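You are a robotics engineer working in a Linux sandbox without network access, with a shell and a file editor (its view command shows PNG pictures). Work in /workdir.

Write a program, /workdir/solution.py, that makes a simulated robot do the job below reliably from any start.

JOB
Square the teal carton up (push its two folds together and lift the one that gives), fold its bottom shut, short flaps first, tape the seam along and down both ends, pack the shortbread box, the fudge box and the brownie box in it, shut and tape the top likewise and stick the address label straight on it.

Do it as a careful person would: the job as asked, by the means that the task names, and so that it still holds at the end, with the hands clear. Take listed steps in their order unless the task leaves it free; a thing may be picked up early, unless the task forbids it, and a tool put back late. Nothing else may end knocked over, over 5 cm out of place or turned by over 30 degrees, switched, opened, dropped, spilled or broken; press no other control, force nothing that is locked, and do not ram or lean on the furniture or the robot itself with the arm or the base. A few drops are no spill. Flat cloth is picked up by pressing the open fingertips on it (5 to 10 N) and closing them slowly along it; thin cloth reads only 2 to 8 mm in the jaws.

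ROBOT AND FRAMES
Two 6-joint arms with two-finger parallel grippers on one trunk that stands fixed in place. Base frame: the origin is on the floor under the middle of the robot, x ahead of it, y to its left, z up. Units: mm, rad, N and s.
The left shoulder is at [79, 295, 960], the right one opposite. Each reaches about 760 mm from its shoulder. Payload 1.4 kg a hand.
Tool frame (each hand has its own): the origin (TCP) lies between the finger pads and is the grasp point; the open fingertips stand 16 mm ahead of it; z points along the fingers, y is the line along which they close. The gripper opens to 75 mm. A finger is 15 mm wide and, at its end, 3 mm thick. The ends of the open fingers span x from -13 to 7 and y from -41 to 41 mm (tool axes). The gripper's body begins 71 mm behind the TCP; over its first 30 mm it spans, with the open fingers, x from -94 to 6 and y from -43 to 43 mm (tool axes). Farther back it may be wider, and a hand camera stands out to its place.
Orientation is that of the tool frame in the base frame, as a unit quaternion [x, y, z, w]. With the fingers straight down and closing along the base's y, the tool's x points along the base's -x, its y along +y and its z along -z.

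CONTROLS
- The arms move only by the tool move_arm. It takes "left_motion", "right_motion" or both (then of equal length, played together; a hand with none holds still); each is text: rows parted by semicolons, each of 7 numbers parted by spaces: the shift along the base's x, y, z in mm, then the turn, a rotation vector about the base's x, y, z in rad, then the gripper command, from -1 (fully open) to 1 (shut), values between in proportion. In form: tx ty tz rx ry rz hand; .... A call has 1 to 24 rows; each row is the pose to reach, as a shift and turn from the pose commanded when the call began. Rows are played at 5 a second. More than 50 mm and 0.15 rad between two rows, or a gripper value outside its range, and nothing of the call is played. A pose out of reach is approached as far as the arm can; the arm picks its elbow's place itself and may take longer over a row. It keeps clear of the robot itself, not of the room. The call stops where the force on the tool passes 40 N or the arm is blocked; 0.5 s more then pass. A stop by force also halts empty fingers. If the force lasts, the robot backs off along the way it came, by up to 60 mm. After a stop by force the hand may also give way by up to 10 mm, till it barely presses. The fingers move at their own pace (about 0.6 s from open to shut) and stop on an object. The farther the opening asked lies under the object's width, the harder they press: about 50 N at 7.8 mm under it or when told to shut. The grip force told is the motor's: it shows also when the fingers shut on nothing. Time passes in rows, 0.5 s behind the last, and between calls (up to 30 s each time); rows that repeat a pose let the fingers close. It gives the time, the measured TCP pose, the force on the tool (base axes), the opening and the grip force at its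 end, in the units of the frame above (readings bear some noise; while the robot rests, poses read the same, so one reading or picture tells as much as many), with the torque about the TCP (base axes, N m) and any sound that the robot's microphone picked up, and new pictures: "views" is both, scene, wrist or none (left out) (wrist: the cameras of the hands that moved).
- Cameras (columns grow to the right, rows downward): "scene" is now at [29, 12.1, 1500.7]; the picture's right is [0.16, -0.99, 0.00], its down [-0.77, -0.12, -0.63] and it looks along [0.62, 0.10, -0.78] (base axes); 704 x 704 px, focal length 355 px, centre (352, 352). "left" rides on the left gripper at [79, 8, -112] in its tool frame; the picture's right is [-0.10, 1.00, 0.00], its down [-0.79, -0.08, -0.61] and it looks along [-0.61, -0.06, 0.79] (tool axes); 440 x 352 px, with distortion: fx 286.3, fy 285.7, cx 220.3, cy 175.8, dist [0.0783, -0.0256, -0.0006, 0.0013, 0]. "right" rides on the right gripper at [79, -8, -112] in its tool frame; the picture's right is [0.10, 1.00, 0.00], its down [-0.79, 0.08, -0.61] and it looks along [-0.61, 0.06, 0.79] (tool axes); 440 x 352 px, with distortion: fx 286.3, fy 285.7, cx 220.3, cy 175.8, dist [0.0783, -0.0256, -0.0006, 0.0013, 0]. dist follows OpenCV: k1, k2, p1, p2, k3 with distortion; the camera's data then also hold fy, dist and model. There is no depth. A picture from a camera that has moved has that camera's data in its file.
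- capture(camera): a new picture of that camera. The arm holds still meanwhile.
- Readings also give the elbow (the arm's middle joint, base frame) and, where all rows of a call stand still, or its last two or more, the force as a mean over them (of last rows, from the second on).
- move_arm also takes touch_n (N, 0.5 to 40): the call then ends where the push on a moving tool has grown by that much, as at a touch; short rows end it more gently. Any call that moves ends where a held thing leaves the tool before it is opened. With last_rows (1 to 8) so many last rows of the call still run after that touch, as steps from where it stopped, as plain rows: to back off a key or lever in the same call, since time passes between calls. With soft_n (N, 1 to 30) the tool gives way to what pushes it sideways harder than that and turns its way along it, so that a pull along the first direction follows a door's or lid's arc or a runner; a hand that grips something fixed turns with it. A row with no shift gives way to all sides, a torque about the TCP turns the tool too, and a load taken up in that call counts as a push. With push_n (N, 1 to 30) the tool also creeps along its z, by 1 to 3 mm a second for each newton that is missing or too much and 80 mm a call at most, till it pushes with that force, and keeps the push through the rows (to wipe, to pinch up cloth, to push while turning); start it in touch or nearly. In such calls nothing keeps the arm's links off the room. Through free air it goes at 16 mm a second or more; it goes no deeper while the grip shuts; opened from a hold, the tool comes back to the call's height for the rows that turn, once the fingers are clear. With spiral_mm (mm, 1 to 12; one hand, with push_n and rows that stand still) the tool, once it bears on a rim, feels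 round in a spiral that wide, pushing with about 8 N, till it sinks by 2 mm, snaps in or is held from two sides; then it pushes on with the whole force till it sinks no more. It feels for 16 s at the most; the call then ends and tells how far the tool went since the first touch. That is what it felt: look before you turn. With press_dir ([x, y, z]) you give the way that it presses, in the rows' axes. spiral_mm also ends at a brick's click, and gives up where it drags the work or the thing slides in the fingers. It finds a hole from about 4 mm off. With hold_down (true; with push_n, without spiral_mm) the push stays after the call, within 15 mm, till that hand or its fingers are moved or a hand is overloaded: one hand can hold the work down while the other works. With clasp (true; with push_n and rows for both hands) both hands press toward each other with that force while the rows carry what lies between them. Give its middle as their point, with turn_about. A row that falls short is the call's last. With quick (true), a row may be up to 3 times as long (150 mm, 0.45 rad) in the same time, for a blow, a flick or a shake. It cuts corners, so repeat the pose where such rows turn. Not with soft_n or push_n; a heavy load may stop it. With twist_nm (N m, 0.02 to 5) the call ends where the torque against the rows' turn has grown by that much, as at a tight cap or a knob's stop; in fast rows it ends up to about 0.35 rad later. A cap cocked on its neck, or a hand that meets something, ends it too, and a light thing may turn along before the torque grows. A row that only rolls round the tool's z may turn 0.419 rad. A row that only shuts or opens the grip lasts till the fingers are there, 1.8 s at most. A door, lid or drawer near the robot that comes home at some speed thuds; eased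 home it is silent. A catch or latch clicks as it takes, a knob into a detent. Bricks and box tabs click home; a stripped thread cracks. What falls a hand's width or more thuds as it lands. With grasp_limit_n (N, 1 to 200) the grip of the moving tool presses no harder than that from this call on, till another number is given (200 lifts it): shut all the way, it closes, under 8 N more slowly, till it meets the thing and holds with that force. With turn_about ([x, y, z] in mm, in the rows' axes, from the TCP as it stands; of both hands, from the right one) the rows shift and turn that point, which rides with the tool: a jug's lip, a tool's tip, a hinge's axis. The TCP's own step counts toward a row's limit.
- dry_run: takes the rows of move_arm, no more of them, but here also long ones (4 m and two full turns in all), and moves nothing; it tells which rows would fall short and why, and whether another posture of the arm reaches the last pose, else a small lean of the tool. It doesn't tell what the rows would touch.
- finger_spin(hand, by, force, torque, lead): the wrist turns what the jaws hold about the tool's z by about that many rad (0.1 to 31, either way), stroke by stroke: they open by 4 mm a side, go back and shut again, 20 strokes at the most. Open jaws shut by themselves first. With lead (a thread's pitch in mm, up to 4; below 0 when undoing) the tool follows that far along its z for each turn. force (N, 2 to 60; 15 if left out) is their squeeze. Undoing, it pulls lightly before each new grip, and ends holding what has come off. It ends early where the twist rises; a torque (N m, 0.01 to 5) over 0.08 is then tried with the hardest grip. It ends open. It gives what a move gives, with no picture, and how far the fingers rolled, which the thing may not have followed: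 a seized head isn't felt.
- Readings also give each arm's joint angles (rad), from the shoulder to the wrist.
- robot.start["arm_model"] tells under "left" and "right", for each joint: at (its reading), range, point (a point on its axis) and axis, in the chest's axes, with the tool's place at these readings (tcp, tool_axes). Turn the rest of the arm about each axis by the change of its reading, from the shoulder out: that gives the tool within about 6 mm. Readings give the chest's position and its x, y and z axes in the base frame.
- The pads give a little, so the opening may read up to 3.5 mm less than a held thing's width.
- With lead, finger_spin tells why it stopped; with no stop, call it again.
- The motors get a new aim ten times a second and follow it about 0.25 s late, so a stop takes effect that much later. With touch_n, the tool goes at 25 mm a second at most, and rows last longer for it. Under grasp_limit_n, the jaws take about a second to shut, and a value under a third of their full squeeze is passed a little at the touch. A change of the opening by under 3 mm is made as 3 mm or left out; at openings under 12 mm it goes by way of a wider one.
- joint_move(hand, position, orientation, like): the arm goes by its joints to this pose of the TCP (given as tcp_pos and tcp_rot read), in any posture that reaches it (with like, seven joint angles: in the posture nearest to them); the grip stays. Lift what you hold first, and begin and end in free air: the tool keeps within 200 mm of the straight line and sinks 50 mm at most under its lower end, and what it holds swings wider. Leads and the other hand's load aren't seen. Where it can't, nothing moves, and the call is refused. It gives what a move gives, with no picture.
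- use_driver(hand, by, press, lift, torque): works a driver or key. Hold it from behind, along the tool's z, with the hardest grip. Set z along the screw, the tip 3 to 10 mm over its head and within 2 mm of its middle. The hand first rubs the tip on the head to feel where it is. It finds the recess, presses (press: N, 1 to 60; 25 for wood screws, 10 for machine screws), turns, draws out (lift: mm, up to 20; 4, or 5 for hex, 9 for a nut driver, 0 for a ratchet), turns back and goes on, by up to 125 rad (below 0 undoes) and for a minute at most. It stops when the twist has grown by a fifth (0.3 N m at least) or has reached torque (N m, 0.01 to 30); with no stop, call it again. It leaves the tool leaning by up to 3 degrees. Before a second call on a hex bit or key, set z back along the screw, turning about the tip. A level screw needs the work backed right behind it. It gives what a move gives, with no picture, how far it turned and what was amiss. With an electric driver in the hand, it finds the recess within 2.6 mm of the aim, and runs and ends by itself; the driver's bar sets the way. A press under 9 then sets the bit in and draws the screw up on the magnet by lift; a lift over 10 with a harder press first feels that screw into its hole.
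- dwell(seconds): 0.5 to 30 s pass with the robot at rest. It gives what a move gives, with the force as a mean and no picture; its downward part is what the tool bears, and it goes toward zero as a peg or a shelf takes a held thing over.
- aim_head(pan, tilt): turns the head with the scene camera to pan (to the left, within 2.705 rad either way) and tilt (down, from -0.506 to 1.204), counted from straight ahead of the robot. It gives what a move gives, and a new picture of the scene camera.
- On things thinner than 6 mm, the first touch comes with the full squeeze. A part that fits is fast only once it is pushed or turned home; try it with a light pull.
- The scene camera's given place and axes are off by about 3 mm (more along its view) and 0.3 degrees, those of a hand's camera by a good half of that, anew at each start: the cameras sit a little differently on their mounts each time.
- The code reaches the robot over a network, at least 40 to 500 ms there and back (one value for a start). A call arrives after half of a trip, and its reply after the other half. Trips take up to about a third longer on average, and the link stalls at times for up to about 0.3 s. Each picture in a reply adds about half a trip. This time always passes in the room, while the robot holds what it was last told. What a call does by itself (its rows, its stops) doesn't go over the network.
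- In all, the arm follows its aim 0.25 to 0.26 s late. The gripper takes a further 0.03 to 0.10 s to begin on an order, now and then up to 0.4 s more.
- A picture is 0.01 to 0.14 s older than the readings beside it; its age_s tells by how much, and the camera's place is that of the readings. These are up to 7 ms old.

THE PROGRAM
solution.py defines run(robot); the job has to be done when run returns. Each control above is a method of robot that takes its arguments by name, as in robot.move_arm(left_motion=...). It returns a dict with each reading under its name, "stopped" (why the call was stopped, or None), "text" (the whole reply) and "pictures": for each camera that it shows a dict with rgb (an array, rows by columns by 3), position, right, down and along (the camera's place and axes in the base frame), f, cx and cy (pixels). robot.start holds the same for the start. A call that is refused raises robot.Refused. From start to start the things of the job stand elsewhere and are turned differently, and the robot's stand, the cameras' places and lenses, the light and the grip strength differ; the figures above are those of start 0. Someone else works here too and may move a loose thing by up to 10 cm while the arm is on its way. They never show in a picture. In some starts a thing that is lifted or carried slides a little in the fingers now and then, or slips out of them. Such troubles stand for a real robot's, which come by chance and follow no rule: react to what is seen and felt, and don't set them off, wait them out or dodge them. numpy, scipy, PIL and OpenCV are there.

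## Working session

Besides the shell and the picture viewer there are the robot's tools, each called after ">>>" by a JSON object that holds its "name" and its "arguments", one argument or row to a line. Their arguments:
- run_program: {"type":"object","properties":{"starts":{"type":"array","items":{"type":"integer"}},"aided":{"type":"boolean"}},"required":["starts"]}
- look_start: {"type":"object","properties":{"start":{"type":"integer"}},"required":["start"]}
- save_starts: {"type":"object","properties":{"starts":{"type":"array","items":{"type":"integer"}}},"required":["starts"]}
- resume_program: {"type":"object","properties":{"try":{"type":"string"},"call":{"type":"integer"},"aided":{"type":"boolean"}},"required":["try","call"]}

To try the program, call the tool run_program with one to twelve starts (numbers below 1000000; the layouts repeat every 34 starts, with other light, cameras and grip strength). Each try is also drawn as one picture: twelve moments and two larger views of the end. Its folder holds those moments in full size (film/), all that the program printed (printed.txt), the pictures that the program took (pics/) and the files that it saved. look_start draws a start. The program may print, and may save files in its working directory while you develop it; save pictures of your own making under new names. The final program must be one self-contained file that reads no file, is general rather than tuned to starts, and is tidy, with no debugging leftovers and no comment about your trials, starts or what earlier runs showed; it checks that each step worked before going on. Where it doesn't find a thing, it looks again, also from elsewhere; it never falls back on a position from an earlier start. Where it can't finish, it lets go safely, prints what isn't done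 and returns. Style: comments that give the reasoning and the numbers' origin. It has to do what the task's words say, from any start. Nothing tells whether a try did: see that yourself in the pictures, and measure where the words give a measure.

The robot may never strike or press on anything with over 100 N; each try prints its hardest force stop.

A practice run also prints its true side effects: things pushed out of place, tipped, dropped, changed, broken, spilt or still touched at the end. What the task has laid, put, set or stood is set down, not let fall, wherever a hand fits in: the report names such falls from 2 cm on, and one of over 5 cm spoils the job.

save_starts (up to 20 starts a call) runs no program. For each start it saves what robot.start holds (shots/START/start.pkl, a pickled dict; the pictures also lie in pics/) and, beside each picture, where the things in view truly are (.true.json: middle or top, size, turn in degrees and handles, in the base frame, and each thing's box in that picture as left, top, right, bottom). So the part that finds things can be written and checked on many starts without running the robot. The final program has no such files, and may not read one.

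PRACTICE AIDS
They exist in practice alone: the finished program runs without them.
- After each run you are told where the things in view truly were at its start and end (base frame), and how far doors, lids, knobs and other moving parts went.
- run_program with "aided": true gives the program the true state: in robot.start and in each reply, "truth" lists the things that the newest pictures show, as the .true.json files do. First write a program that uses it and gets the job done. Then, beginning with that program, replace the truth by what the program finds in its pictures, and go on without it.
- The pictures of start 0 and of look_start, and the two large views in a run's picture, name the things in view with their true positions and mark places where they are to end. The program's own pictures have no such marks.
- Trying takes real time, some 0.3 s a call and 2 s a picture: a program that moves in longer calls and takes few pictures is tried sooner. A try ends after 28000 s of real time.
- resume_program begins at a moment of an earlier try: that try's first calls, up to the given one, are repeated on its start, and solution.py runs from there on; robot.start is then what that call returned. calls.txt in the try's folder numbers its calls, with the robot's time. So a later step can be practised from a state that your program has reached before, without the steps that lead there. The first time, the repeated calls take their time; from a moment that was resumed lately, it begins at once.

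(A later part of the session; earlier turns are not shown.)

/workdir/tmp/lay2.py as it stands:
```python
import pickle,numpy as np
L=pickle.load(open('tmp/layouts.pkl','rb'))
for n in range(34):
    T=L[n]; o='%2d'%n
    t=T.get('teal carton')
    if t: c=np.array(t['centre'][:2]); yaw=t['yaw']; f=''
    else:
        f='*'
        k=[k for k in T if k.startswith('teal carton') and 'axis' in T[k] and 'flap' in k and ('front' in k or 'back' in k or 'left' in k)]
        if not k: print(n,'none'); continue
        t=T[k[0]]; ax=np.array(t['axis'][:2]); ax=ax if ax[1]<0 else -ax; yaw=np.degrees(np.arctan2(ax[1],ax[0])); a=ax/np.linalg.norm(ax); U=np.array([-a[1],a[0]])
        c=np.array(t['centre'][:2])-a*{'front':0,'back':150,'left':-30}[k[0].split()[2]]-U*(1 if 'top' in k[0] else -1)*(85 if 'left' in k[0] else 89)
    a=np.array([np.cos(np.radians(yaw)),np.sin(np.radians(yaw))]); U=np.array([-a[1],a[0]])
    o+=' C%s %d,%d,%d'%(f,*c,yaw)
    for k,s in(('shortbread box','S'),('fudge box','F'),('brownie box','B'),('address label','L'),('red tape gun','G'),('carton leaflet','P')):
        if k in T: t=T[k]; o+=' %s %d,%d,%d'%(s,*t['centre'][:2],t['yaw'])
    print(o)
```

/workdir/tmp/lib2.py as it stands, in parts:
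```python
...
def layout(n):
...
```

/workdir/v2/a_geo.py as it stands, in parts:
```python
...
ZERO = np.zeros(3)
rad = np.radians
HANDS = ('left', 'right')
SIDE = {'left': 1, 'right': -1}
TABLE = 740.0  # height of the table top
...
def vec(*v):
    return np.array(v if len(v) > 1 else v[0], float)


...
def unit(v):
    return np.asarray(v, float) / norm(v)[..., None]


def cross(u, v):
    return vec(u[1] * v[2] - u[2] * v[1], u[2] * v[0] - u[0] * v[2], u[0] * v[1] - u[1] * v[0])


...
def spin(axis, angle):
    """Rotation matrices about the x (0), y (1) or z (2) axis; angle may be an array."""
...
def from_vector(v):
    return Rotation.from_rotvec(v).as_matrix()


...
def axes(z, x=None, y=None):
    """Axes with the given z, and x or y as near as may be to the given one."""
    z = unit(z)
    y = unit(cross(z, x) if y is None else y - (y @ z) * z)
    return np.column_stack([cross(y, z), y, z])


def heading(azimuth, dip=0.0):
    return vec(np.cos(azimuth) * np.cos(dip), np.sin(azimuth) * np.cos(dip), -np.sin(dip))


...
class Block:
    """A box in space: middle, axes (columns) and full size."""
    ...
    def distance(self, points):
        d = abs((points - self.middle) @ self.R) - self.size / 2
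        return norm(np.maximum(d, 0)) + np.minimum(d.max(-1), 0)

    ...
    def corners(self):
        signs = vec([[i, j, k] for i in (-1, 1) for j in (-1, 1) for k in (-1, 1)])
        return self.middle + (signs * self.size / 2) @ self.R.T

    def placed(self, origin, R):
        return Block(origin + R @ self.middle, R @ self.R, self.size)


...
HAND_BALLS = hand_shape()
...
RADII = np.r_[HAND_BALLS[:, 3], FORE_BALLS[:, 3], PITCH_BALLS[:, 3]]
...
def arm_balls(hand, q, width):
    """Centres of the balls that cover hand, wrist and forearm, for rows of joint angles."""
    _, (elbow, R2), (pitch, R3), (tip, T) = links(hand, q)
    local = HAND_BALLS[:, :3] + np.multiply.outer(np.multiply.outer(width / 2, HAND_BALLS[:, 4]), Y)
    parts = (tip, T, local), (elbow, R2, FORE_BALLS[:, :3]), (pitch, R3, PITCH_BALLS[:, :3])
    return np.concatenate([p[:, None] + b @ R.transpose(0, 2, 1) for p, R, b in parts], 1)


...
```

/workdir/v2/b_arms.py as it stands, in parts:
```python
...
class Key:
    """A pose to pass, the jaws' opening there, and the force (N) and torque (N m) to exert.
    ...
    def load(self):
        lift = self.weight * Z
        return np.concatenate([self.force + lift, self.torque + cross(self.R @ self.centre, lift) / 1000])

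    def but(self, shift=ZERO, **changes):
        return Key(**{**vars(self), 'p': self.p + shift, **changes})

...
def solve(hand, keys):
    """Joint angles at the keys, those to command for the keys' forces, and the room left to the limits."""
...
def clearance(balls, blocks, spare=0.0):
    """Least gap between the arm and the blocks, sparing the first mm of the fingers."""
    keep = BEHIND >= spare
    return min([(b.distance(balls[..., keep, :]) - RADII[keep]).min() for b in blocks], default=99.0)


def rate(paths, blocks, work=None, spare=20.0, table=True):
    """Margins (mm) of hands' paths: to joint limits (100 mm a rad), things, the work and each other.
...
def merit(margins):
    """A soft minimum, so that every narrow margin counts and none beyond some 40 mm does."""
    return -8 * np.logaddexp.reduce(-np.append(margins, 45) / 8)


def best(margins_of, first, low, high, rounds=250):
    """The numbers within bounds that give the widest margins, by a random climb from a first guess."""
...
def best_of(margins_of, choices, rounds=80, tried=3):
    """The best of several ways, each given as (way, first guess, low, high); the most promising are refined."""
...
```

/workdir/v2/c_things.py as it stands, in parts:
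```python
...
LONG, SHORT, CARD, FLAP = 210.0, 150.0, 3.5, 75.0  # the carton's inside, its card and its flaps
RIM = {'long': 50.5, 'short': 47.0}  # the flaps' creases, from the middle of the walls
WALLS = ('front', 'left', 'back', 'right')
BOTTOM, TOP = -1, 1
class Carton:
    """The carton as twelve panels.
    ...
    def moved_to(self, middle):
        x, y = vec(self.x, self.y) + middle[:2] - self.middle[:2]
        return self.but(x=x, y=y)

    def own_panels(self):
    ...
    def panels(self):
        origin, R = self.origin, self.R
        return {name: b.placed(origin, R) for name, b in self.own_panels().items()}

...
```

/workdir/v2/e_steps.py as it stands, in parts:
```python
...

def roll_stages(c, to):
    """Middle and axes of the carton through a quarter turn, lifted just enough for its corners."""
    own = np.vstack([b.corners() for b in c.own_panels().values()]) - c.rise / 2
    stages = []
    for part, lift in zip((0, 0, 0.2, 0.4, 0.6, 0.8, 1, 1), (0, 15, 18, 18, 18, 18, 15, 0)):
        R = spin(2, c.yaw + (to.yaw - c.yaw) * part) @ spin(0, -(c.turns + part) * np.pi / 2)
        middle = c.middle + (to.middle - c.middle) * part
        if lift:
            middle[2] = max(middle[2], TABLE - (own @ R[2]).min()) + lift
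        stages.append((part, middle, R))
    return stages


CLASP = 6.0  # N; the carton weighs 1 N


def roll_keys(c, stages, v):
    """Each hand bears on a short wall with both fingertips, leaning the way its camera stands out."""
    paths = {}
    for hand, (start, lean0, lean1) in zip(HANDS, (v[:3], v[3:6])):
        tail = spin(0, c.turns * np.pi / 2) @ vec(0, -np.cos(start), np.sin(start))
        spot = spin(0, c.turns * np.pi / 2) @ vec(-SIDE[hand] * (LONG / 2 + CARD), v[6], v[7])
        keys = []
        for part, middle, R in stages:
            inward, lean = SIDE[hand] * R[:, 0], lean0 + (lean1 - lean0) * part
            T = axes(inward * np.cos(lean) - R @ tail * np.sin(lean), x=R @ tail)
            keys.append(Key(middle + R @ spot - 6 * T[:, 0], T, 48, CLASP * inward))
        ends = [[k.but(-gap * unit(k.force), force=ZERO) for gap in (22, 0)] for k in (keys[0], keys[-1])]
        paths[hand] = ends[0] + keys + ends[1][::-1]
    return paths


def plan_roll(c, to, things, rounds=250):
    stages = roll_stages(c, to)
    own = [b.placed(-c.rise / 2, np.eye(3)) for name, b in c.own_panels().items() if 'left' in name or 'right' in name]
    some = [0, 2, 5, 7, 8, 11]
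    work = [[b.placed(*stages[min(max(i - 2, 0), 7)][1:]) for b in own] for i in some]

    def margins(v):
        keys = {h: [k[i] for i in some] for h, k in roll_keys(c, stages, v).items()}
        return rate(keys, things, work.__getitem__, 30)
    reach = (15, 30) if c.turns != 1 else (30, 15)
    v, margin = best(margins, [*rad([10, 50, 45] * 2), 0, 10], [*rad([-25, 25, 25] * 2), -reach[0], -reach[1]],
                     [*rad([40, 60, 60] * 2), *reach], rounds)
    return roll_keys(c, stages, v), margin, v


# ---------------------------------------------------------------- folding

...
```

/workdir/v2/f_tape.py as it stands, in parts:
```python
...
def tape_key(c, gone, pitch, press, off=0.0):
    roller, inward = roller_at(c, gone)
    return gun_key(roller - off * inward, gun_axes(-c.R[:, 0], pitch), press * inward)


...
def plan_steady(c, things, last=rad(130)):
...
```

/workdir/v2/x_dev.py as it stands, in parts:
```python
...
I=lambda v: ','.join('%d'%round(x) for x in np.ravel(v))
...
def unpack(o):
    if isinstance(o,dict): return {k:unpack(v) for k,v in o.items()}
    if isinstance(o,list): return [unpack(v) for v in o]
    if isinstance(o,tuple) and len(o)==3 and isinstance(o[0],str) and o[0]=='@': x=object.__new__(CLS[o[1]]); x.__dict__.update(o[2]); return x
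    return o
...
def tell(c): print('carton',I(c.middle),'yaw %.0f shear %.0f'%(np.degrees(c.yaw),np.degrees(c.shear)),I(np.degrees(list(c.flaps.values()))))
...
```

```bash
cd /workdir; sed -n 1,16p runs/060_start24/printed.txt | cut -c1-900; ls runs/060_start24/pics | tail -12; python3 -c "
from PIL import Image
import glob
f=sorted(glob.glob('runs/060_start24/pics/*scene.png'))
ims=[Image.open(n).crop((330,250,590,450)).resize((650,500),Image.LANCZOS) for n in f[-3:-1]]
o=Image.new('RGB',(1300,500)); o.paste(ims[0],(0,0)); o.paste(ims[1],(650,0)); o.save('tmp/s.png')"
```

```text
bend left right 44,106,225,34,115,35 [28.59 -0.43  0.88]
2.6 bent L e-2,0,2 f1.0,0.0,-1.8 R e-1,3,1 f-0.3,-1.0,-0.8 # bbf=-31 lw=88 rbf=50 | 556,-92,866 y127 t90
off L e-3,0,2 f1.0,0.0,-1.9 R e2,0,1 f0.2,0.1,-0.7 # bbf=-31 lw=88 | 558,-95,866 y126 t90
bend right right 46,107,227,34,110,32 [-30.     0.54   0.83]
2.6 bent L e-3,0,2 f1.0,0.0,-1.9 R e0,-1,2 f0.4,-0.4,-2.5 # bbf=-31 lbf=47 lw=88 rbf=27 | 557,-92,866 y126 t90
off L e-3,0,2 f1.0,0.0,-1.9 R e-1,-2,0 f-0.0,0.2,-0.1 # bbf=-31 lbf=25 lw=88 | 556,-91,866 y126 t90
MARK bent 71
short 39,99,156,15,75,38,108,160,25,94,30 [-0.11 -0.17  0.61  1.08  1.58 10.    1.09  0.68  0.73  1.16 -0.5  -9.8 ]
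48/50/4.5 46/51/4.5 [41, 46] | 66/51/4.5 58/52/4.5 [] | 86/53/4.1 63/52/4.7 [82, 58] | 104/57/3.6 70/52/5.2 [] | 126/59/3.3 80/63/5.6 [81, 115] | 138/56/2.6 96/71/5.8 [] | 138/55/2.8 115/72/5.6 [123, 134] | 139/55/3.0 130/61/5.2 [] | 142/56/3.1 138/54/5.1 [153] | dwelt L e-1,0,-2 f-0.9,1.4,-2.4 R e-10,0,-8 f2.2,-2.5,-1.5 # bbf=-31 lbf=153 lw=93 | 544,-72,866 y129 t90
off L e0,0,-4 f-0.6,0.5,0.8 R e-1,-1,0 f-0.2,0.1,-0.1 # bbf=-31 lbf=93 lw=92 rbf=80 | 544,-73,866 y130 t90
short L e1,1,-1 f-0.5,-0.2,0.9 R e1,-2,-1 f-0.3,0.4,0.7 # bbf=-31 lbf=93 | 544,-73,866 y130 t90
carton 488,-124,866 yaw -50 shear 92 -32,90,0,93,0,0,0,0
bend back left 41,75,167,24,56,67 [81.   -1.18  1.27]
2.6 bent L e-1,0,-4 f-0.5,0.6,-5.5 R e1,-2,-3 f-0.6,0.4,1.6 # bbf=-31 fbf=73 ftf=1 lbf=92 lw=87 rbf=88 | 542,-77,866 y129 t90
off L e1,-2,1 f0.2,0.3,-0.5 R e0,-1,-4 f-0.8,0.4,2.4 # bbf=-31 lbf=92 lw=87 | 541,-78,866 y129 t90
bend front left 45,37,166,24,58,67 [-81.     1.21   1.27]
162_left.json
162_left.png
179_scene.json
179_scene.png
198_scene.json
198_scene.png
201_scene.json
201_scene.png
207_scene.json
207_scene.png
208_scene.json
208_scene.png
```

View /workdir/tmp/s.png

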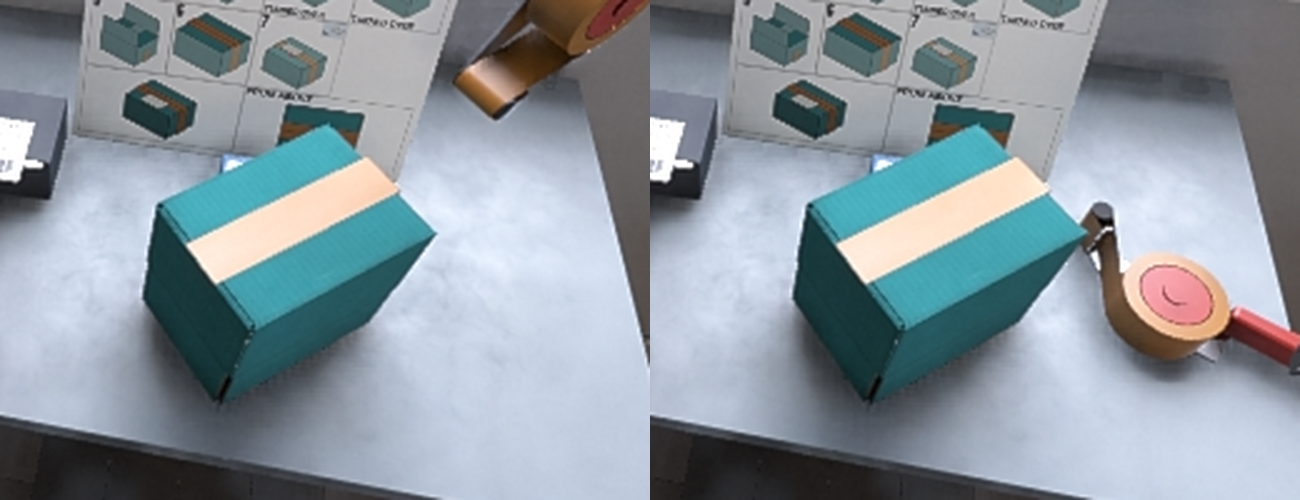

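```bash
cd /workdir; cat > tmp/st3.py <<'E'
exec(open('/workdir/tmp/lib2.py').read())
exec(open('/workdir/v2/x_dev.py').read())
n,st,last,ctx=pickle.load(open('runs/060_start24/mark_taped.pkl','rb')); ctx=unpack(ctx); c=ctx['c']; things=ctx['things']
tell(c)
for yaw,x,y in ((-52,476,-124),(-70,450,-90),(-70,400,-60),(-90,430,-40),(-60,440,-120)):
    b=c.but(turns=2,yaw=rad(yaw)).moved_to(vec(x,y,0)); d=c.but(turns=3,yaw=rad(-52)).moved_to(vec(480,-140,0))
    K,m,v=plan_roll(c,b,things); print(yaw,x,y,I(m),I(np.degrees(v[:6])),I(v[6:]))
    K,m,v=plan_roll(b,d,things); print('     ',I(m),I(np.degrees(v[:6])),I(v[6:]))
E
time python3 tmp/st3.py
```

```text
carton 477,-123,866 yaw -50 shear 90 90,91,90,93,1,0,2,0
-52 476 -124 -82,1,-2,44,102,-60,84,-34,21,94,155 40,25,25,-17,57,58 15,-15
      -80,-4,-23,44,100,-62,82,-62,11,93,149 40,25,25,-10,60,60 9,-29
-70 450 -90 -39,-11,54,33,88,7,97,60,30,94,151 -3,31,54,-3,59,56 30,15
      -97,12,20,-6,79,-59,112,-39,8,93,135 34,59,54,-10,53,60 15,-30
-70 400 -60 -37,-3,43,35,93,6,99,22,31,98,164 -3,25,48,6,56,39 30,15
      -85,-20,-23,44,102,-64,122,-38,11,93,150 40,25,25,-10,46,60 9,-30
-90 430 -40 -11,-2,8,34,98,21,110,34,32,97,162 7,51,26,19,55,43 18,15
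      -87,-1,1,-3,87,-59,119,-22,9,94,143 26,58,41,-13,25,59 15,-28
-60 440 -120 -60,-14,25,41,93,-36,104,83,25,94,154 -20,25,36,4,51,60 11,6
      -81,-14,-16,44,101,-60,122,-54,16,93,150 40,25,25,-10,60,60 1,-30
real	0m11.239s
user	0m10.599s
sys	0m0.161s
```

```bash
cd /workdir; cat > tmp/st3.py <<'E'
exec(open('/workdir/tmp/lib2.py').read())
exec(open('/workdir/v2/x_dev.py').read())
n,st,last,ctx=pickle.load(open('runs/060_start24/mark_taped.pkl','rb')); ctx=unpack(ctx); c=ctx['c']
for yaw in (-90,-78,-66):
  for y in (0,-120,-220):
    o=[]
    for x in (400,460,520):
        a,b,d=[c.but(turns=t,yaw=rad(yaw)).moved_to(vec(x,y,0)) for t in (1,2,3)]
        o.append('%d/%d'%(plan_roll(a,b,[],150)[1].min(),plan_roll(b,d,[],150)[1].min()))
    print(yaw,y,o)
E
time python3 tmp/st3.py; python3 tmp/lay2.py | cut -c1-200
```

```text
-90 0 ['36/24', '34/24', '35/28']
-90 -120 ['1/0', '4/4', '8/7']
-90 -220 ['-21/-21', '-11/-14', '-6/-8']
-78 0 ['10/8', '11/9', '11/10']
-78 -120 ['-27/-27', '-20/-20', '-17/-18']
-78 -220 ['-43/-51', '-33/-35', '-40/-29']
-66 0 ['-20/-20', '-17/-20', '-18/-16']
-66 -120 ['-60/-58', '-51/-53', '-53/-52']
-66 -220 ['-58/-56', '-54/-57', '-50/-95']
 0 C 486,-29,-80 S 407,251,3 F 555,188,-115 B 649,81,11 L 687,233,-115
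 1 C 386,-149,-85 S 458,19,18 F 426,113,-13 B 663,-52,94 L 589,118,-94
 2 C 438,-74,-92 S 376,121,-147 F 376,223,2 B 611,-57,-75 L 516,233,-89
 3 C* 375,-205,-90 S 281,-4,100 F 406,-51,-8 B 560,-170,-90 L 493,45,-90
 4 C 371,-35,-87 S 317,213,-123 F 477,236,49 B 599,20,-90 L 566,211,-89
 5 C 470,-224,-59 S 450,98,26 F 550,-24,-90 B 689,-85,-82 L 649,80,-110
 6 C* 475,-155,-90 S 370,70,-90 F 468,151,145 B 660,-120,-90 L 593,95,-90
 7 C 475,-205,-90 S 359,-9,-54 F 494,42,144 B 660,-170,-90 L 593,45,-90
 8 C* 525,-155,-90 S 404,90,107 F 537,12,176 B 710,-120,-90 L 643,95,-90
 9 C 375,-105,-90 S 317,45,176 F 397,161,-13 B 560,-70,-90 L 493,145,-90
10 C* 508,-171,-103 S 348,77,86 F 449,125,-93 B 470,0,3 L 556,82,-87
11 C 329,-72,-82 S 334,248,162 F 319,116,-28 B 558,38,-93 L 509,215,-81
12 C* 493,-223,-86 S 413,-24,-91 F 439,113,-4 B 703,-229,-94 L 539,20,-102
13 C 375,-205,-90 S 329,86,-27 F 404,-41,-17 B 560,-170,-90 L 493,45,-90
14 C 425,-155,-90 S 320,70,-90 F 416,29,28 B 610,-120,-90 L 543,95,-90
15 C 463,-170,-79 S 422,90,128 F 561,21,-10 B 705,-151,-94 L 660,118,-104
16 C* 437,-159,-90 S 311,18,13 F 439,23,52 B 595,-134,-91 L 528,56,-87
17 C 376,-120,-58 S 300,181,-85 F 431,108,-120 B 596,-51,-93 L 530,109,-99
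18 C* 425,-143,-100 S 299,112,-127 F 456,143,155 B 604,-12,-90 L 557,159,-80
19 C* 475,-55,-90 S 363,206,59 F 488,117,-115 B 660,-20,-90 L 593,195,-90 G 504,-428,5
20 C 350,-118,-96 S 348,76,-161 F 281,189,-161 B 550,-100,-84 L 505,171,-94
21 C 368,-125,-70 S 260,80,-46 F 449,171,82 B 555,-104,-97 L 530,170,-91
22 C 370,-179,-54 S 319,118,136 F 460,30,75 B 599,-75,-97 L 541,118,-81
23 C 522,-224,-97 S 411,-19,-103 F 563,2,142 B 699,-109,-78 L 661,76,-83
24 C 475,-55,-90 S 335,226,105 F 483,241,157 B 641,-105,-86 L 593,195,-90
25 C 425,-155,-90 S 320,70,-90 F 420,112,123 B 610,-120,-90 L 543,95,-90
26 C 401,-10,-103 S 308,197,95 F 407,189,-73 B 602,-61,-80 L 560,266,-89
27 C* 475,-155,-90 S 363,25,12 F 488,35,-55 B 660,-120,-90 L 593,95,-90
28 C 345,-118,-88 S 317,170,78 F 417,128,70 B 604,-102,-88 L 517,82,-84
29 C 346,-96,-104 S 260,183,149 F 408,109,-113 B 555,-64,-84 L 496,172,-98
30 C 482,-13,-62 S 411,218,-173 F 574,225,-106 B 702,16,-84 L 670,211,-84
31 C* 426,-240,-88 S 373,58,49 F 514,53,-96 B 650,-241,85 L 614,56,-70
32 C 494,-131,-85 S 371,93,-93 F 468,123,121 B 645,-66,-83 L 587,122,-86
33 C 398,-3,-84 S 249,246,-123 F 397,188,-162 B 557,11,-85 L 488,247,-89 G 417,-335,2
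real	0m26.850s
user	0m26.830s
sys	0m0.038s
```

```bash
cd /workdir; python3 - <<'E'
s=open('v2/e_steps.py').read()
a=s.index('def roll_stages'); b=s.index('# ---------------------------------------------------------------- folding')
s=s[:a]+'''def roll_stages(c, to):
    """Middle and axes of the carton on its way, lifted just enough for its corners."""
    own = np.vstack([b.corners() for b in c.own_panels().values()]) - c.rise / 2
    stages = []
    for part, lift in zip((0, 0, 0.2, 0.4, 0.6, 0.8, 1, 1), (0, 15, 18, 18, 18, 18, 15, 0)):
        late = part ** 2 if to.turns == 3 else part  # the last swing comes when the hands are upright
        R = spin(2, c.yaw + (to.yaw - c.yaw) * late) @ spin(0, -(c.turns + (to.turns - c.turns) * part) * np.pi / 2)
        middle = c.middle + (to.middle - c.middle) * part
        if lift:
            middle[2] = max(middle[2], TABLE - (own @ R[2]).min()) + lift
        stages.append((part, middle, R))
    return stages


CLASP = 6.0  # N; the carton weighs 1 N


def roll_keys(c, stages, v):
    """Each hand bears on a short wall with both fingertips, leaning the way its camera stands out."""
    paths = {}
    for hand, (start, lean0, lean1) in zip(HANDS, (v[:3], v[3:6])):
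        tail = spin(0, c.turns * np.pi / 2) @ vec(0, -np.cos(start), np.sin(start))
        spot = spin(0, c.turns * np.pi / 2) @ vec(-SIDE[hand] * (LONG / 2 + CARD), v[6], v[7])
        keys = []
        for part, middle, R in stages:
            inward, lean = SIDE[hand] * R[:, 0], lean0 + (lean1 - lean0) * part
            T = axes(inward * np.cos(lean) - R @ tail * np.sin(lean), x=R @ tail)
            keys.append(Key(middle + R @ spot - 6 * T[:, 0], T, 48, CLASP * inward))
        ends = [[k.but(-gap * unit(k.force), force=ZERO) for gap in (22, 0)] for k in (keys[0], keys[-1])]
        paths[hand] = ends[0] + keys + ends[1][::-1]
    return paths


def plan_roll(c, to, things, rounds=250):
    stages = roll_stages(c, to)
    own = [b.placed(-c.rise / 2, np.eye(3)) for name, b in c.own_panels().items() if 'left' in name or 'right' in name]
    some = [0, 2, 5, 7, 8, 11]
    work = [[b.placed(*stages[min(max(i - 2, 0), 7)][1:]) for b in own] for i in some]

    def margins(v):
        keys = {h: [k[i] for i in some] for h, k in roll_keys(c, stages, v).items()}
        return rate(keys, things, work.__getitem__, 30)
    reach = (15, 30) if c.turns != 1 else (30, 15)
    first = 10 if to.turns > c.turns else 70
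    v, margin = best(margins, [*rad([first, 50, 45] * 2), 0, 10], [*rad([first - 40, 25, 25] * 2), -reach[0], -reach[1]],
                     [*rad([first + 40, 60, 60] * 2), *reach], rounds)
    return roll_keys(c, stages, v), margin, v


'''+s[b:]
open('v2/e_steps.py','w').write(s)
E
cat > tmp/st3.py <<'E'
exec(open('/workdir/tmp/lib2.py').read())
exec(open('/workdir/v2/x_dev.py').read())
import sys
n,st,last,ctx=pickle.load(open('runs/060_start24/mark_taped.pkl','rb')); ctx=unpack(ctx); c=ctx['c']
at=lambda t,x,y,yaw: c.but(turns=t,yaw=rad(yaw)).moved_to(vec(x,y,0))
if sys.argv[1]=='a':
 for y in (-60,-140,-220,-280):
  for x in (430,500):
    o=[]
    for d in (-8,0,8):
        yaw=-90+np.degrees(np.arctan2(y,x))*0.9+d; a,b,e=[at(t,x,y,yaw) for t in (1,2,3)]; s=at(1,490,min(y,-130),-52+min(y+140,0)/10)
        o.append('%d: %d/%d/%d/%d'%(yaw,plan_roll(s,a,[],120)[1].min(),plan_roll(a,b,[],120)[1].min(),plan_roll(b,e,[],120)[1].min(),plan_roll(b,s.but(turns=3),[],120)[1].min()))
    print(x,y,o)
else:
 for y in (-100,-160,-220,-280):
  for yaw in (-72,-62,-52,-42):
    o=[]
    for x in (450,490,530):
      q=[]
      for turns in (1,3):
        C=at(turns,x,y,yaw); k,m,v=plan_steady(C,[],rad(146))
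        ms=rate({'right':[tape_key(C,g,rad(p),3) for g,p in ((-175,85),(-110,85))]},[]); q.append(min(m.min(),ms.min()))
      o.append('%d/%d'%tuple(q))
    print(y,yaw,o)
E
(python3 tmp/st3.py a > tmp/a.txt &  python3 tmp/st3.py b > tmp/b.txt; wait); cat tmp/a.txt tmp/b.txt
```

```text
430 -60 ['-105: -2/24/21/-68', '-97: -2/36/22/-73', '-89: -2/17/17/-81']
500 -60 ['-104: -2/22/21/-67', '-96: -2/34/25/-72', '-88: -2/16/16/-80']
430 -140 ['-114: -2/24/16/-70', '-106: -2/36/20/-70', '-98: -2/15/16/-79']
500 -140 ['-112: -3/22/6/-64', '-104: -2/29/18/-69', '-96: -2/16/16/-78']
430 -220 ['-122: -2/20/3/-69', '-114: -1/25/19/-73', '-106: -1/15/17/-79']
500 -220 ['-119: -3/1/-32/-65', '-111: -2/24/0/-70', '-103: -1/19/17/-78']
430 -280 ['-127: -1/-12/-39/-71', '-119: 0/20/-15/-72', '-111: 0/20/17/-74']
500 -280 ['-124: -1/-73/-73/-76', '-116: -1/-16/-35/-73', '-108: 0/19/-9/-76']
-100 -72 ['-35/-18', '-44/-34', '-50/-40']
-100 -62 ['1/18', '-10/4', '-27/-9']
-100 -52 ['12/10', '20/28', '10/25']
-100 -42 ['-2/-2', '25/22', '30/22']
-160 -72 ['-26/-11', '-36/-26', '-41/-36']
-160 -62 ['8/24', '-2/14', '-11/-3']
-160 -52 ['13/13', '27/25', '22/26']
-160 -42 ['22/9', '32/7', '30/8']
-220 -72 ['-13/-7', '-24/-17', '-28/-27']
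-220 -62 ['18/24', '9/16', '2/2']
-220 -52 ['30/12', '28/11', '22/12']
-220 -42 ['-6/-14', '0/-7', '8/-5']
-280 -72 ['-4/-3', '-14/-13', '-29/-19']
-280 -62 ['21/15', '14/15', '2/4']
-280 -52 ['-5/-13', '2/-5', '11/0']
-280 -42 ['-54/-60', '-45/-50', '-29/-29']
```

```bash
cd /workdir; python3 - <<'E'
s=open('v2/e_steps.py').read()
s=s.replace('''        late = part ** 2 if to.turns == 3 else part  # the last swing comes when the hands are upright
        R = spin(2, c.yaw + (to.yaw - c.yaw) * late) @ spin(0, -(c.turns + (to.turns - c.turns) * part) * np.pi / 2)''','''        R = spin(2, c.yaw + (to.yaw - c.yaw) * part) @ spin(0, -(c.turns + part) * np.pi / 2)''')
s=s.replace('''    first = 10 if to.turns > c.turns else 70
    v, margin = best(margins, [*rad([first, 50, 45] * 2), 0, 10], [*rad([first - 40, 25, 25] * 2), -reach[0], -reach[1]],
                     [*rad([first + 40, 60, 60] * 2), *reach], rounds)''','''    v, margin = best(margins, [*rad([10, 50, 45] * 2), 0, 10], [*rad([-25, 25, 25] * 2), -reach[0], -reach[1]],
                     [*rad([40, 60, 60] * 2), *reach], rounds)''')
s=s.replace('''# ---------------------------------------------------------------- folding''','''def turn_keys(c, yaw, v):
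    """A fingertip on each long wall, near opposite ends, turns the shut carton on the spot."""
    stages = [c.but(yaw=a).moved_to(c.middle) for a in np.linspace(c.yaw, yaw, 5)]
    paths = {}
    for hand, (turn, dip, roll) in zip(HANDS, (v[:3], v[3:])):
        z = heading(turn, dip)
        R, keys = axes(z, y=cross(Z, z)) @ spin(2, roll), []
        for now in stages:
            end = -SIDE[hand] * now.R[:, 0]
            out = np.sign(yaw - c.yaw) * cross(end, Z)
            keys.append((Key(now.middle + 78 * end + (SHORT / 2 + CARD + 7) * out + 28 * Z, R), out))
        first, last = [k.but(18 * out) for k, out in (keys[0], keys[-1])]
        paths[hand] = [first.but(60 * Z), first] + [k.but(force=-0.4 * out) for k, out in keys] + [last, last.but(60 * Z)]
    return paths, stages


def plan_turn(c, yaw, things):
    def margins(v):
        keys, stages = turn_keys(c, yaw, v)
        return rate({h: k[2:7:2] for h, k in keys.items()}, things, lambda i: [stages[2 * i].body()], 15)
    v, margin = best(margins, [-0.3, 0.8, 0, 0.3, 1.3, 0], [-1.2, 0.6, -1.6, -0.6, 0.6, -1.6], [0.6, 1.55, 1.6, 1.2, 1.55, 1.6], 150)
    return turn_keys(c, yaw, v)[0], margin, v


# ---------------------------------------------------------------- folding''')
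open('v2/e_steps.py','w').write(s)
s=open('v2/c_things.py').read()
s+='''
    def body(self):
        """The walls and what they enclose, as one block."""
        return Block(self.middle, self.R, (LONG + 2 * CARD, 2 * RIM['long'] + CARD, SHORT + 2 * CARD))
'''
open('v2/c_things.py','w').write(s)
E
cat > v2/g_pack.py <<'E'


# ----------------------------------------------------------------- packing

BOXES = {'shortbread box': (120, 50, 38), 'fudge box': (90, 48, 32), 'brownie box': (75, 52, 36)}
GRIP_HEIGHT = 16.0  # fingertips over a box's underside


def box_key(box, way, along, pitch, width=0.0):
    """The jaws across a box, so far from its middle; way says toward which end the camera points."""
    ahead, up = way * box.R[:, 0], box.R[:, 2]
    R = axes(ahead * np.sin(pitch) - up * np.cos(pitch), x=ahead)
    return Key(box.middle + along * ahead + (GRIP_HEIGHT - box.size[2] / 2) * up, R, width)


def box_held(box, key):
    """Balls that cover a box in the hand."""
    points = [box.at(x, y, 0) for x in np.linspace(-1, 1, 4) * (box.size[0] / 2 - 12) for y in (-12, 12)]
    return np.column_stack([(points - key.p) @ key.R, np.full(8, box.size[2] / 2)])


def slot(c, name, row, end, lean=0.0):
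    """A box's place in the carton. All lie flat, since the short flaps are bent down to 38 mm over the floor."""
    along, across = {'shortbread box': (0, 34), 'fudge box': (-49, -34), 'brownie box': (52, -34)}[name]
    length, size = c.R[:, 0], vec(BOXES[name])
    middle = c.middle + end * along * length + row * across * cross(Z, length)
    middle[2] = TABLE + 2 * CARD + size[2] / 2 + 25 * abs(lean)
    return Block(middle, spin(2, c.yaw) @ spin(0, row * np.sign(across) * lean), size)


def pack_keys(c, place, way, along, pitch):
    """Down between the flaps: first the box, then the hand's body keeps to the middle."""
    key = box_key(place, way, along, pitch)
    length = c.R[:, 0]
    lengthwise = ((c.middle - place.middle) @ length) * length
    across = ((c.middle - place.middle) @ cross(Z, length)) * cross(Z, length)
    return [key.but(200 * Z + 0.6 * lengthwise + 0.6 * across), key.but(120 * Z + 0.3 * lengthwise + 0.5 * across),
            key.but(70 * Z + 0.3 * across), key.but(45 * Z), key]


def plan_pack(c, box, name, row, end, things, hands=HANDS):
    blocks, size = c.blocks(), box.size

    def margins(way, v):
        hand, take, put = way
        along, pitch, lean = v
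        inside = [k.but(width=size[1] + 4) for k in pack_keys(c, slot(c, name, row, end, lean), put, along, pitch)]
        grip = box_key(box, take, along, pitch, 75)
        return np.r_[rate({hand: [grip, grip.but(80 * Z)]}, things + blocks), rate({hand: inside[::2]}, things),
                     2 * clearance(arm_balls(hand, solve(hand, inside)[0], np.full(5, size[1] + 4)), blocks, 30) + 10, 60 - 250 * lean]
    reach = size[0] / 2 - 14
    choices = [((h, take, put), [along, -along / 120, 0.1], [-reach, -0.6, 0], [reach, 0.6, 0.2])
               for h in hands for take in (1, -1) for put in (1, -1) for along in (-20, 0, 20)]
    return best_of(margins, choices, 120)
E
cat > tmp/st4.py <<'E'
exec(open('/workdir/tmp/lib2.py').read())
exec(open('/workdir/v2/x_dev.py').read())
n,st,last,ctx=pickle.load(open('runs/060_start24/mark_taped.pkl','rb')); ctx=unpack(ctx); c=ctx['c']; things=ctx['things']
K,m,v=plan_turn(c,rad(-103),things); print('turn',I(m),v)
for yaw in (-103,-52):
  u=Carton(0,0,rad(yaw),3,rad(90)).moved_to(vec(480,-140,0)); u=u.but(flaps={**u.flaps,**{(BOTTOM,w):1.57 for w in WALLS}})
  for row in (1,-1):
    for end in (1,-1):
      o=[]
      for name,size in BOXES.items():
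        box=Block((350,60,TABLE+size[2]/2),spin(2,rad(40)),size)
        way,v,m=plan_pack(u,box,name,row,end,[],['right']); o.append('%s %s %d/%d'%(way[1:],I(v*(1,57,57)),m[:-2].min(),(m[-2]-10)/2))
      print(yaw,row,end,' | '.join(o))
E
time python3 tmp/st4.py
```

```text
turn 89,34,154,15,122,28,112,182,4,122,33 [-0.3   0.6  -0.34  0.23  1.28  1.58]
-103 1 1 (-1, 1) 36,-9,8 23/0 | (-1, 1) -13,-34,9 23/0 | (-1, 1) -5,-22,3 19/-1
-103 1 -1 (-1, 1) 36,-9,8 23/0 | (-1, 1) -1,-21,2 20/-1 | (-1, 1) -17,-34,8 27/0
-103 -1 1 (-1, 1) 25,-24,3 24/-1 | (-1, 1) 27,-11,8 21/1 | (-1, 1) 12,-14,9 32/0
-103 -1 -1 (-1, 1) 25,-24,3 24/-1 | (-1, 1) -5,-15,7 27/0 | (-1, 1) -15,-33,3 41/-1
-52 1 1 (-1, 1) -9,-4,10 19/2 | (-1, -1) -5,-24,2 4/-1 | (-1, -1) -18,-34,3 14/-1
-52 1 -1 (-1, 1) -9,-4,10 19/2 | (-1, -1) -22,-34,3 15/-1 | (-1, -1) -17,-28,2 9/-2
-52 -1 1 (-1, -1) -8,-34,2 12/-2 | (-1, -1) -5,-15,8 21/0 | (-1, -1) -15,-33,8 37/0
-52 -1 -1 (-1, -1) -8,-34,2 12/-2 | (-1, -1) 27,-11,8 19/1 | (-1, -1) 12,-14,9 23/0
real	0m14.289s
user	0m14.228s
sys	0m0.080s
```

```bash
cd /workdir; python3 - <<'E'
s=open('v2/g_pack.py').read()
a=s.index('def slot')
s=s[:a]+'''def slot(c, name, row, end):
    """A box's place in the carton. All lie flat, since the short flaps are bent down to 38 mm over the floor.

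    The fingers thicken by 16 degrees, so the first box is leant to get it near its wall.
    """
    along, across, lean = {'shortbread box': (15, 39, rad(14)), 'fudge box': (-49, -24, 0), 'brownie box': (52, -24, 0)}[name]
    length, size = c.R[:, 0], vec(BOXES[name])
    middle = c.middle + end * along * length + row * across * cross(Z, length)
    middle[2] = TABLE + 2 * CARD + size[2] / 2 + 25 * lean
    return Block(middle, spin(2, c.yaw) @ spin(0, row * lean), size)


def pack_keys(c, place, way, along, pitch):
    """Down between the flaps: first the box, then the hand keeps to the middle."""
    key = box_key(place, way, along, pitch)
    length, width = c.R[:, 0], cross(Z, c.R[:, 0])
    lengthwise, across = [((c.middle - place.middle) @ a) * a for a in (length, width)]
    return [key.but(200 * Z + 0.5 * lengthwise + 0.7 * across), key.but(130 * Z + 0.3 * lengthwise + 0.6 * across),
            key.but(85 * Z + 0.5 * across), key.but(50 * Z), key]


def plan_pack(c, box, name, row, end, things):
    blocks, size, place = c.blocks(), box.size, slot(c, name, row, end)
    ends = [b for n, b in c.panels().items() if 'left' in n or 'right' in n]

    def margins(way, v):
        inside = [k.but(width=size[1] + 6) for k in pack_keys(c, place, way[1], *v)]
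        grip = box_key(box, way[0], *v, 75)
        balls = arm_balls('right', solve('right', inside)[0], np.full(5, size[1] + 6))
        return np.r_[rate({'right': [grip, grip.but(80 * Z)]}, things + blocks), rate({'right': inside[::2]}, things),
                     2 * clearance(balls, ends, 30), 55 - abs(v[0])]
    reach = size[0] / 2 - 14
    choices = [((take, put), [along, pitch], [-reach, -0.5], [reach, 0.55])
               for take in (1, -1) for put in (1, -1) for along, pitch in ((-12, 0.38), (20, 0.38), (20, -0.1))]
    return best_of(margins, choices, 60)
'''
open('v2/g_pack.py','w').write(s)
E
sed -i "s/way,v,m=plan_pack(u,box,name,row,end,\[\],\['right'\]); o.append('%s %s %d\/%d'%(way\[1:\],I(v\*(1,57,57)),m\[:-2\].min(),(m\[-2\]-10)\/2))/way,v,m=plan_pack(u,box,name,row,end,[]); o.append('%s %s %d\/%d'%(way,I(v*(1,57)),m[:-2].min(),m[-2]\/2))/" tmp/st4.py; time python3 tmp/st4.py
```

```text
turn 89,34,154,15,122,28,112,182,4,122,33 [-0.3   0.6  -0.34  0.23  1.28  1.58]
-103 1 1 (-1, 1) 21,-19 44/0 | (-1, 1) -5,-28 35/2 | (-1, 1) 0,-19 22/0
-103 1 -1 (-1, 1) 39,-15 38/0 | (-1, 1) 31,-7 8/0 | (-1, 1) -3,-28 35/2
-103 -1 1 (-1, 1) 19,-28 -5/-1 | (-1, 1) 4,-24 21/1 | (-1, 1) 0,-19 18/0
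-103 -1 -1 (-1, 1) 33,-28 -5/-1 | (-1, 1) 31,-7 3/0 | (-1, 1) -3,-28 31/2
-52 1 1 (-1, -1) 39,-15 38/0 | (-1, -1) 31,-7 0/0 | (-1, -1) -3,-28 15/2
-52 1 -1 (-1, 1) 16,1 22/5 | (-1, -1) -5,-28 15/3 | (-1, -1) 0,-19 6/0
-52 -1 1 (-1, -1) -46,-28 -37/-3 | (-1, -1) 31,-7 -6/0 | (-1, -1) -2,-28 9/3
-52 -1 -1 (-1, 1) 46,20 -33/0 | (-1, -1) -5,-28 9/3 | (-1, -1) 0,-19 0/0
real	0m5.678s
user	0m5.755s
sys	0m0.048s
```

```bash
cd /workdir; cat > tmp/st4.py <<'E'
exec(open('/workdir/tmp/lib2.py').read())
for yaw in (-103,-52):
 for fl in ((-30,-30),(-45,-45),(-45,0),(0,-45)):
  u=Carton(0,0,rad(yaw),3,rad(90)).moved_to(vec(480,-140,0)); u=u.but(flaps={**u.flaps,**{(BOTTOM,w):1.57 for w in WALLS},(TOP,'left'):rad(fl[0]),(TOP,'right'):rad(fl[1])})
  res=[]
  for row in (1,-1):
    for end in (1,-1):
      o=[];ms=[]
      for name,size in BOXES.items():
        box=Block((350,60,TABLE+size[2]/2),spin(2,rad(60)),size)
        way,v,m=plan_pack(u,box,name,row,end,[]); o.append('%s %s %d/%d'%(way[1],I(v*(1,57)),m[:-2].min(),m[-2]/2)); ms+=list(m)
      res.append((merit(vec(ms)),'%d %d '%(row,end)+' | '.join(o)))
  print(yaw,fl,max(res)[1])
E
time python3 tmp/st4.py
```

```text
-103 (-30, -30) 1 -1 1 6,-8 31/14 | 1 31,-11 12/0 | 1 3,-23 25/9
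-103 (-45, -45) 1 1 1 -23,-10 32/17 | 1 -17,-28 35/13 | 1 7,-24 29/0
-103 (-45, 0) 1 1 1 29,-5 34/0 | 1 -11,-26 29/13 | 1 0,-19 22/0
-103 (0, -45) 1 1 1 -6,-5 27/16 | 1 13,-21 22/5 | 1 7,-24 29/0
-52 (-30, -30) 1 1 -1 11,-7 26/14 | -1 31,-11 1/0 | -1 3,-23 10/9
-52 (-45, -45) 1 -1 -1 -25,-10 25/16 | -1 -18,-28 13/11 | -1 7,-24 8/0
-52 (-45, 0) 1 -1 -1 -17,-8 22/16 | -1 13,-21 7/5 | -1 7,-24 8/0
-52 (0, -45) 1 -1 1 20,-4 21/17 | -1 -15,-28 16/13 | -1 0,-19 6/0
real	0m20.002s
user	0m20.169s
sys	0m0.008s
```

```bash
cd /workdir; python3 - <<'E'
s=open('v2/g_pack.py').read()
s=s.replace("GRIP_HEIGHT = 16.0  # fingertips over a box's underside","GRIP_DEPTH = 14.0  # fingertips under a box's top: any deeper and the wrist would come between the flaps")
s=s.replace("(GRIP_HEIGHT - box.size[2] / 2) * up","(box.size[2] / 2 - GRIP_DEPTH) * up")
s=s.replace("size[2] / 2 + 25 * lean","size[2] / 2 + 25 * lean + 3")
s=s.replace("((-12, 0.38), (20, 0.38), (20, -0.1))","((-22, 0.28), (15, 0.28))")
s=s.replace("key.but(200 * Z + 0.5 * lengthwise + 0.7 * across), key.but(130 * Z + 0.3 * lengthwise + 0.6 * across)","key.but(200 * Z + 0.3 * lengthwise + 0.7 * across), key.but(130 * Z + 0.6 * across)")
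open('v2/g_pack.py','w').write(s)
E
cat > tmp/st4.py <<'E'
exec(open('/workdir/tmp/lib2.py').read())
for x,y,yaw in ((480,-140,-52),(480,-140,-62),(480,-140,-72),(520,-140,-62),(480,-220,-62),(480,-220,-80)):
  u=Carton(0,0,rad(yaw),3,rad(90)).moved_to(vec(x,y,0)); u=u.but(flaps={**u.flaps,**{(BOTTOM,w):1.57 for w in WALLS}})
  res=[]
  for row in (1,-1):
    for end in (1,-1):
      o=[];ms=[]
      for name,size in BOXES.items():
        box=Block((350,60,TABLE+size[2]/2),spin(2,rad(60)),size)
        way,v,m=plan_pack(u,box,name,row,end,[]); o.append('%s %s %d/%d'%(way[1],I(v*(1,57)),m[:-2].min(),m[-2]/2)); ms+=list(m)
      res.append((merit(vec(ms)),'%d %d '%(row,end)+' | '.join(o)))
  print(x,y,yaw,max(res)[1])
E
time python3 tmp/st4.py
```

```text
480 -140 -52 1 1 -1 17,2 16/5 | -1 -14,-28 9/-1 | -1 17,-17 0/1
480 -140 -62 1 1 -1 17,2 16/5 | -1 -6,-15 -7/0 | -1 17,-17 -7/1
480 -140 -72 1 1 -1 17,2 16/5 | -1 14,3 -6/0 | 1 24,-1 -10/0
520 -140 -62 1 1 -1 17,2 10/5 | -1 -30,-17 -29/-1 | -1 11,-22 -27/0
480 -220 -62 1 1 -1 17,2 16/5 | -1 -6,-15 8/0 | -1 17,-17 8/1
480 -220 -80 1 -1 1 17,2 16/5 | 1 7,0 0/0 | 1 17,-17 -2/1
real	0m15.776s
user	0m15.849s
sys	0m0.056s
```

```bash
cd /workdir; cat > tmp/st5.py <<'E'
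exec(open('/workdir/tmp/lib2.py').read())
for yaw in (-62,):
  u=Carton(0,0,rad(yaw),3,rad(90)).moved_to(vec(480,-140,0)); u=u.but(flaps={**u.flaps,**{(BOTTOM,w):1.57 for w in WALLS}})
  for put in (1,-1):
    for pitch in (0.1,0.28,0.4):
      place=slot(u,'brownie box',1,put); K=pack_keys(u,place,put,-22,pitch); q,_,room=solve('right',K); B=arm_balls('right',q,np.full(5,58))
      print(put,pitch,I(100*room),I(np.degrees(q[-1])),end=' ')
      for n,b in u.panels().items():
        if ('left' in n or 'right' in n) and n[0]!=BOTTOM:
            d=b.distance(B)-RADII; i=np.unravel_index(d.argmin(),d.shape); print(n,'%d k%d'%(d.min(),i[0]),I(HAND_BALLS[i[1],:3]) if i[1]<len(HAND_BALLS) else 'arm%d'%(i[1]-len(HAND_BALLS)),end=' | ')
      print()
  print(u.middle,u.panels()[TOP,'left'].corners()[:,2].max(),place.middle)
E
python3 tmp/st5.py
```

```text
1 0.1 -6,26,43,43,43 25,44,90,46,-6,-93 left 28 k4 -87,34,-86 | (1, 'left') 27 k3 -87,-12,-86 | right 57 k4 85,-8,-134 | (1, 'right') -13 k4 85,8,-134 | 
1 0.28 -1,30,47,50,50 29,46,90,44,-16,-89 left 15 k4 -87,-12,-86 | (1, 'left') 10 k4 arm5 | right 69 k4 6,3,0 | (1, 'right') 14 k4 85,-8,-134 | 
1 0.4 1,32,48,55,55 31,48,90,44,-23,-86 left 9 k4 -87,34,-86 | (1, 'left') -13 k4 arm5 | right 69 k4 6,-3,0 | (1, 'right') 33 k4 85,-8,-134 | 
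-1 0.1 -16,21,38,53,68 16,46,86,49,6,78 left 57 k4 85,-8,-134 | (1, 'left') -13 k4 85,8,-134 | right 28 k4 -87,12,-86 | (1, 'right') 27 k3 -87,12,-86 | 
-1 0.28 -23,16,33,48,63 12,50,82,52,15,74 left 69 k4 6,-3,0 | (1, 'left') 14 k4 85,8,-134 | right 15 k4 -87,34,-86 | (1, 'right') -8 k4 arm5 | 
-1 0.4 -29,13,29,44,57 10,53,79,55,22,71 left 69 k4 6,-3,0 | (1, 'left') 33 k4 85,8,-134 | right 9 k4 -87,12,-86 | (1, 'right') -31 k4 arm5 | 
[ 480.   -140.    792.25] 914.25 [ 434.4  -105.35  768.  ]
```

```bash
cd /workdir; python3 - <<'E'
s=open('v2/g_pack.py').read()
a=s.index('def slot')
s=s[:a]+'''def slot(c, name, end):
    """A box's place in the carton. All lie flat, since the short flaps are bent down to 38 mm over the floor.

    The fingers thicken by 16 degrees, so the first box is leant to get it near the far wall.
    """
    along, across, lean = {'shortbread box': (28, 39, rad(14)), 'fudge box': (47, -24, 0), 'brownie box': (52, -24, 0)}[name]
    length, size = c.R[:, 0], vec(BOXES[name])
    middle = c.middle + end * along * length + across * cross(Z, length)
    middle[2] = TABLE + 2 * CARD + size[2] / 2 + 25 * lean + 1
    return Block(middle, spin(2, c.yaw) @ spin(0, lean), size)


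def pack_keys(c, name, end, out, pitch):
    """Down between the flaps, the fingertips so far out from the carton's middle toward the camera's side."""
    place, length, width = slot(c, name, end), c.R[:, 0], cross(Z, c.R[:, 0])
    along = out - end * (place.middle - c.middle) @ length
    key = box_key(place, end, along, pitch)
    lengthwise, across = [((c.middle - place.middle) @ a) * a for a in (length, width)]
    entry = from_vector(rad(16) * length) @ spin(2, c.yaw) @ place.R.T @ key.R  # the wrist can't point straight down so high
    return [key.but(178 * Z + 0.4 * lengthwise + 0.7 * across, R=entry), key.but(120 * Z + 0.1 * lengthwise + 0.6 * across),
            key.but(85 * Z + 0.5 * across), key.but(50 * Z), key], along


def plan_pack(c, box, name, ends, things):
    def margins(way, v):
        keys, along = pack_keys(c, name, way[1], *v)
        grip = box_key(box, way[0], along, v[1], 75)
        return np.r_[rate({'right': [grip, grip.but(80 * Z)]}, things + c.blocks()), rate({'right': keys[::2]}, things), 40 - abs(v[0] - 40)]
    return best_of(margins, [((take, end), [40, 0.27], [36, 0.22], [50, 0.36]) for take in (1, -1) for end in ends], 25)


def plan_pick(box, things, hand):
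    """The best grip on a box for a hand."""
    def margins(way, v):
        grip = box_key(box, way, 0, v[0], 75)
        return rate({hand: [grip, grip.but(80 * Z)]}, things)
    return best_of(margins, [(way, [pitch], [-0.6], [0.5]) for way in (1, -1) for pitch in (-0.4, 0, 0.4)], 20)
'''
open('v2/g_pack.py','w').write(s)
E
cat > tmp/st4.py <<'E'
exec(open('/workdir/tmp/lib2.py').read())
for x,y,yaw in ((480,-140,-52),(480,-140,-62),(520,-140,-52),(450,-220,-55),(480,-220,-55),(480,-140,-103)):
  u=Carton(0,0,rad(yaw),3,rad(90)).moved_to(vec(x,y,0)); u=u.but(flaps={**u.flaps,**{(BOTTOM,w):1.57 for w in WALLS}})
  o=[]
  for end in (1,-1):
      for name,size in BOXES.items():
        K,along=pack_keys(u,name,end,40,0.27); q,_,room=solve('right',K); B=arm_balls('right',q,np.full(5,size[1]+6))
        ends=[b for n,b in u.panels().items() if 'left' in n or 'right' in n]
        o.append('%d/%d/%d'%(100*room.min(),clearance(B[:4],ends,30),clearance(B[4:]+12*Z,u.blocks(),30)))
  print(x,y,yaw,o)
# which boxes can be picked at all
for n in range(34):
    C,B=layout(n); o=[]
    for name in BOXES:
        others=[b for k,b in B.items() if k!=name]
        o.append('/'.join('%d'%plan_pick(B[name],others,h)[2].min() for h in HANDS))
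    print(n,' '.join(o),end=' | ')
E
time python3 tmp/st4.py
```

```text
480 -140 -52 ['29/26/-1', '28/26/0', '28/26/-1', '26/26/-1', '14/23/-5', '12/26/-3']
480 -140 -62 ['47/26/-1', '36/26/0', '35/26/-1', '38/26/-1', '23/26/0', '21/26/-1']
520 -140 -52 ['25/26/-1', '24/26/0', '24/26/-1', '8/26/-1', '-14/22/-6', '-20/26/-4']
450 -220 -55 ['19/26/-1', '17/26/0', '17/26/-1', '31/26/-1', '25/18/-12', '24/22/-10']
480 -220 -55 ['16/26/-1', '14/26/0', '14/26/-1', '24/26/-1', '16/18/-13', '14/22/-10']
480 -140 -103 ['3/26/-2', '-1/13/-21', '-3/17/-18', '-1/26/-1', '-4/26/0', '-4/26/-1']
0 51/-74 32/-69 -27/-66 | 1 21/21 32/22 -153/-153 | 2 36/36 19/-18 -30/-119 | 3 42/38 39/39 -96/-4 | 4 55/44 21/-80 -39/-55 | 5 51/43 2/15 -194/-209 | 6 51/51 34/-135 -205/-120 | 7 51/51 38/-7 -240/-122 | 8 51/38 40/32 -282/-202 | 9 53/38 39/0 -21/-2 | 10 30/32 25/22 34/34 | 11 43/-138 50/26 -7/-12 | 12 39/37 30/28 -366/-183 | 13 38/37 34/34 -96/-4 | 14 32/30 38/38 -130/-38 | 15 51/-8 37/5 -311/-175 | 16 48/43 18/18 -122/-8 | 17 56/44 30/24 -79/-16 | 18 56/36 38/-67 -59/-50 | 19 56/48 36/39 -152/-137 | 20 49/38 40/-7 -20/-18 | 21 43/42 5/2 -67/7 | 22 56/36 29/32 -116/-8 | 23 51/51 40/-35 -208/-239 | 24 51/5 45/-223 -150/-109 | 25 42/41 29/-10 -130/-38 | 26 25/25 26/-3 -38/-80 | 27 46/46 16/-42 -205/-120 | 28 40/37 25/22 -100/-39 | 29 38/3 25/17 -13/-25 | 30 51/-11 8/-113 -179/-246 | 31 54/51 10/22 -305/-96 | 32 35/35 25/-65 -120/-135 | 33 39/-9 45/19 2/-7 | 
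real	0m5.084s
user	0m5.156s
sys	0m0.074s
```

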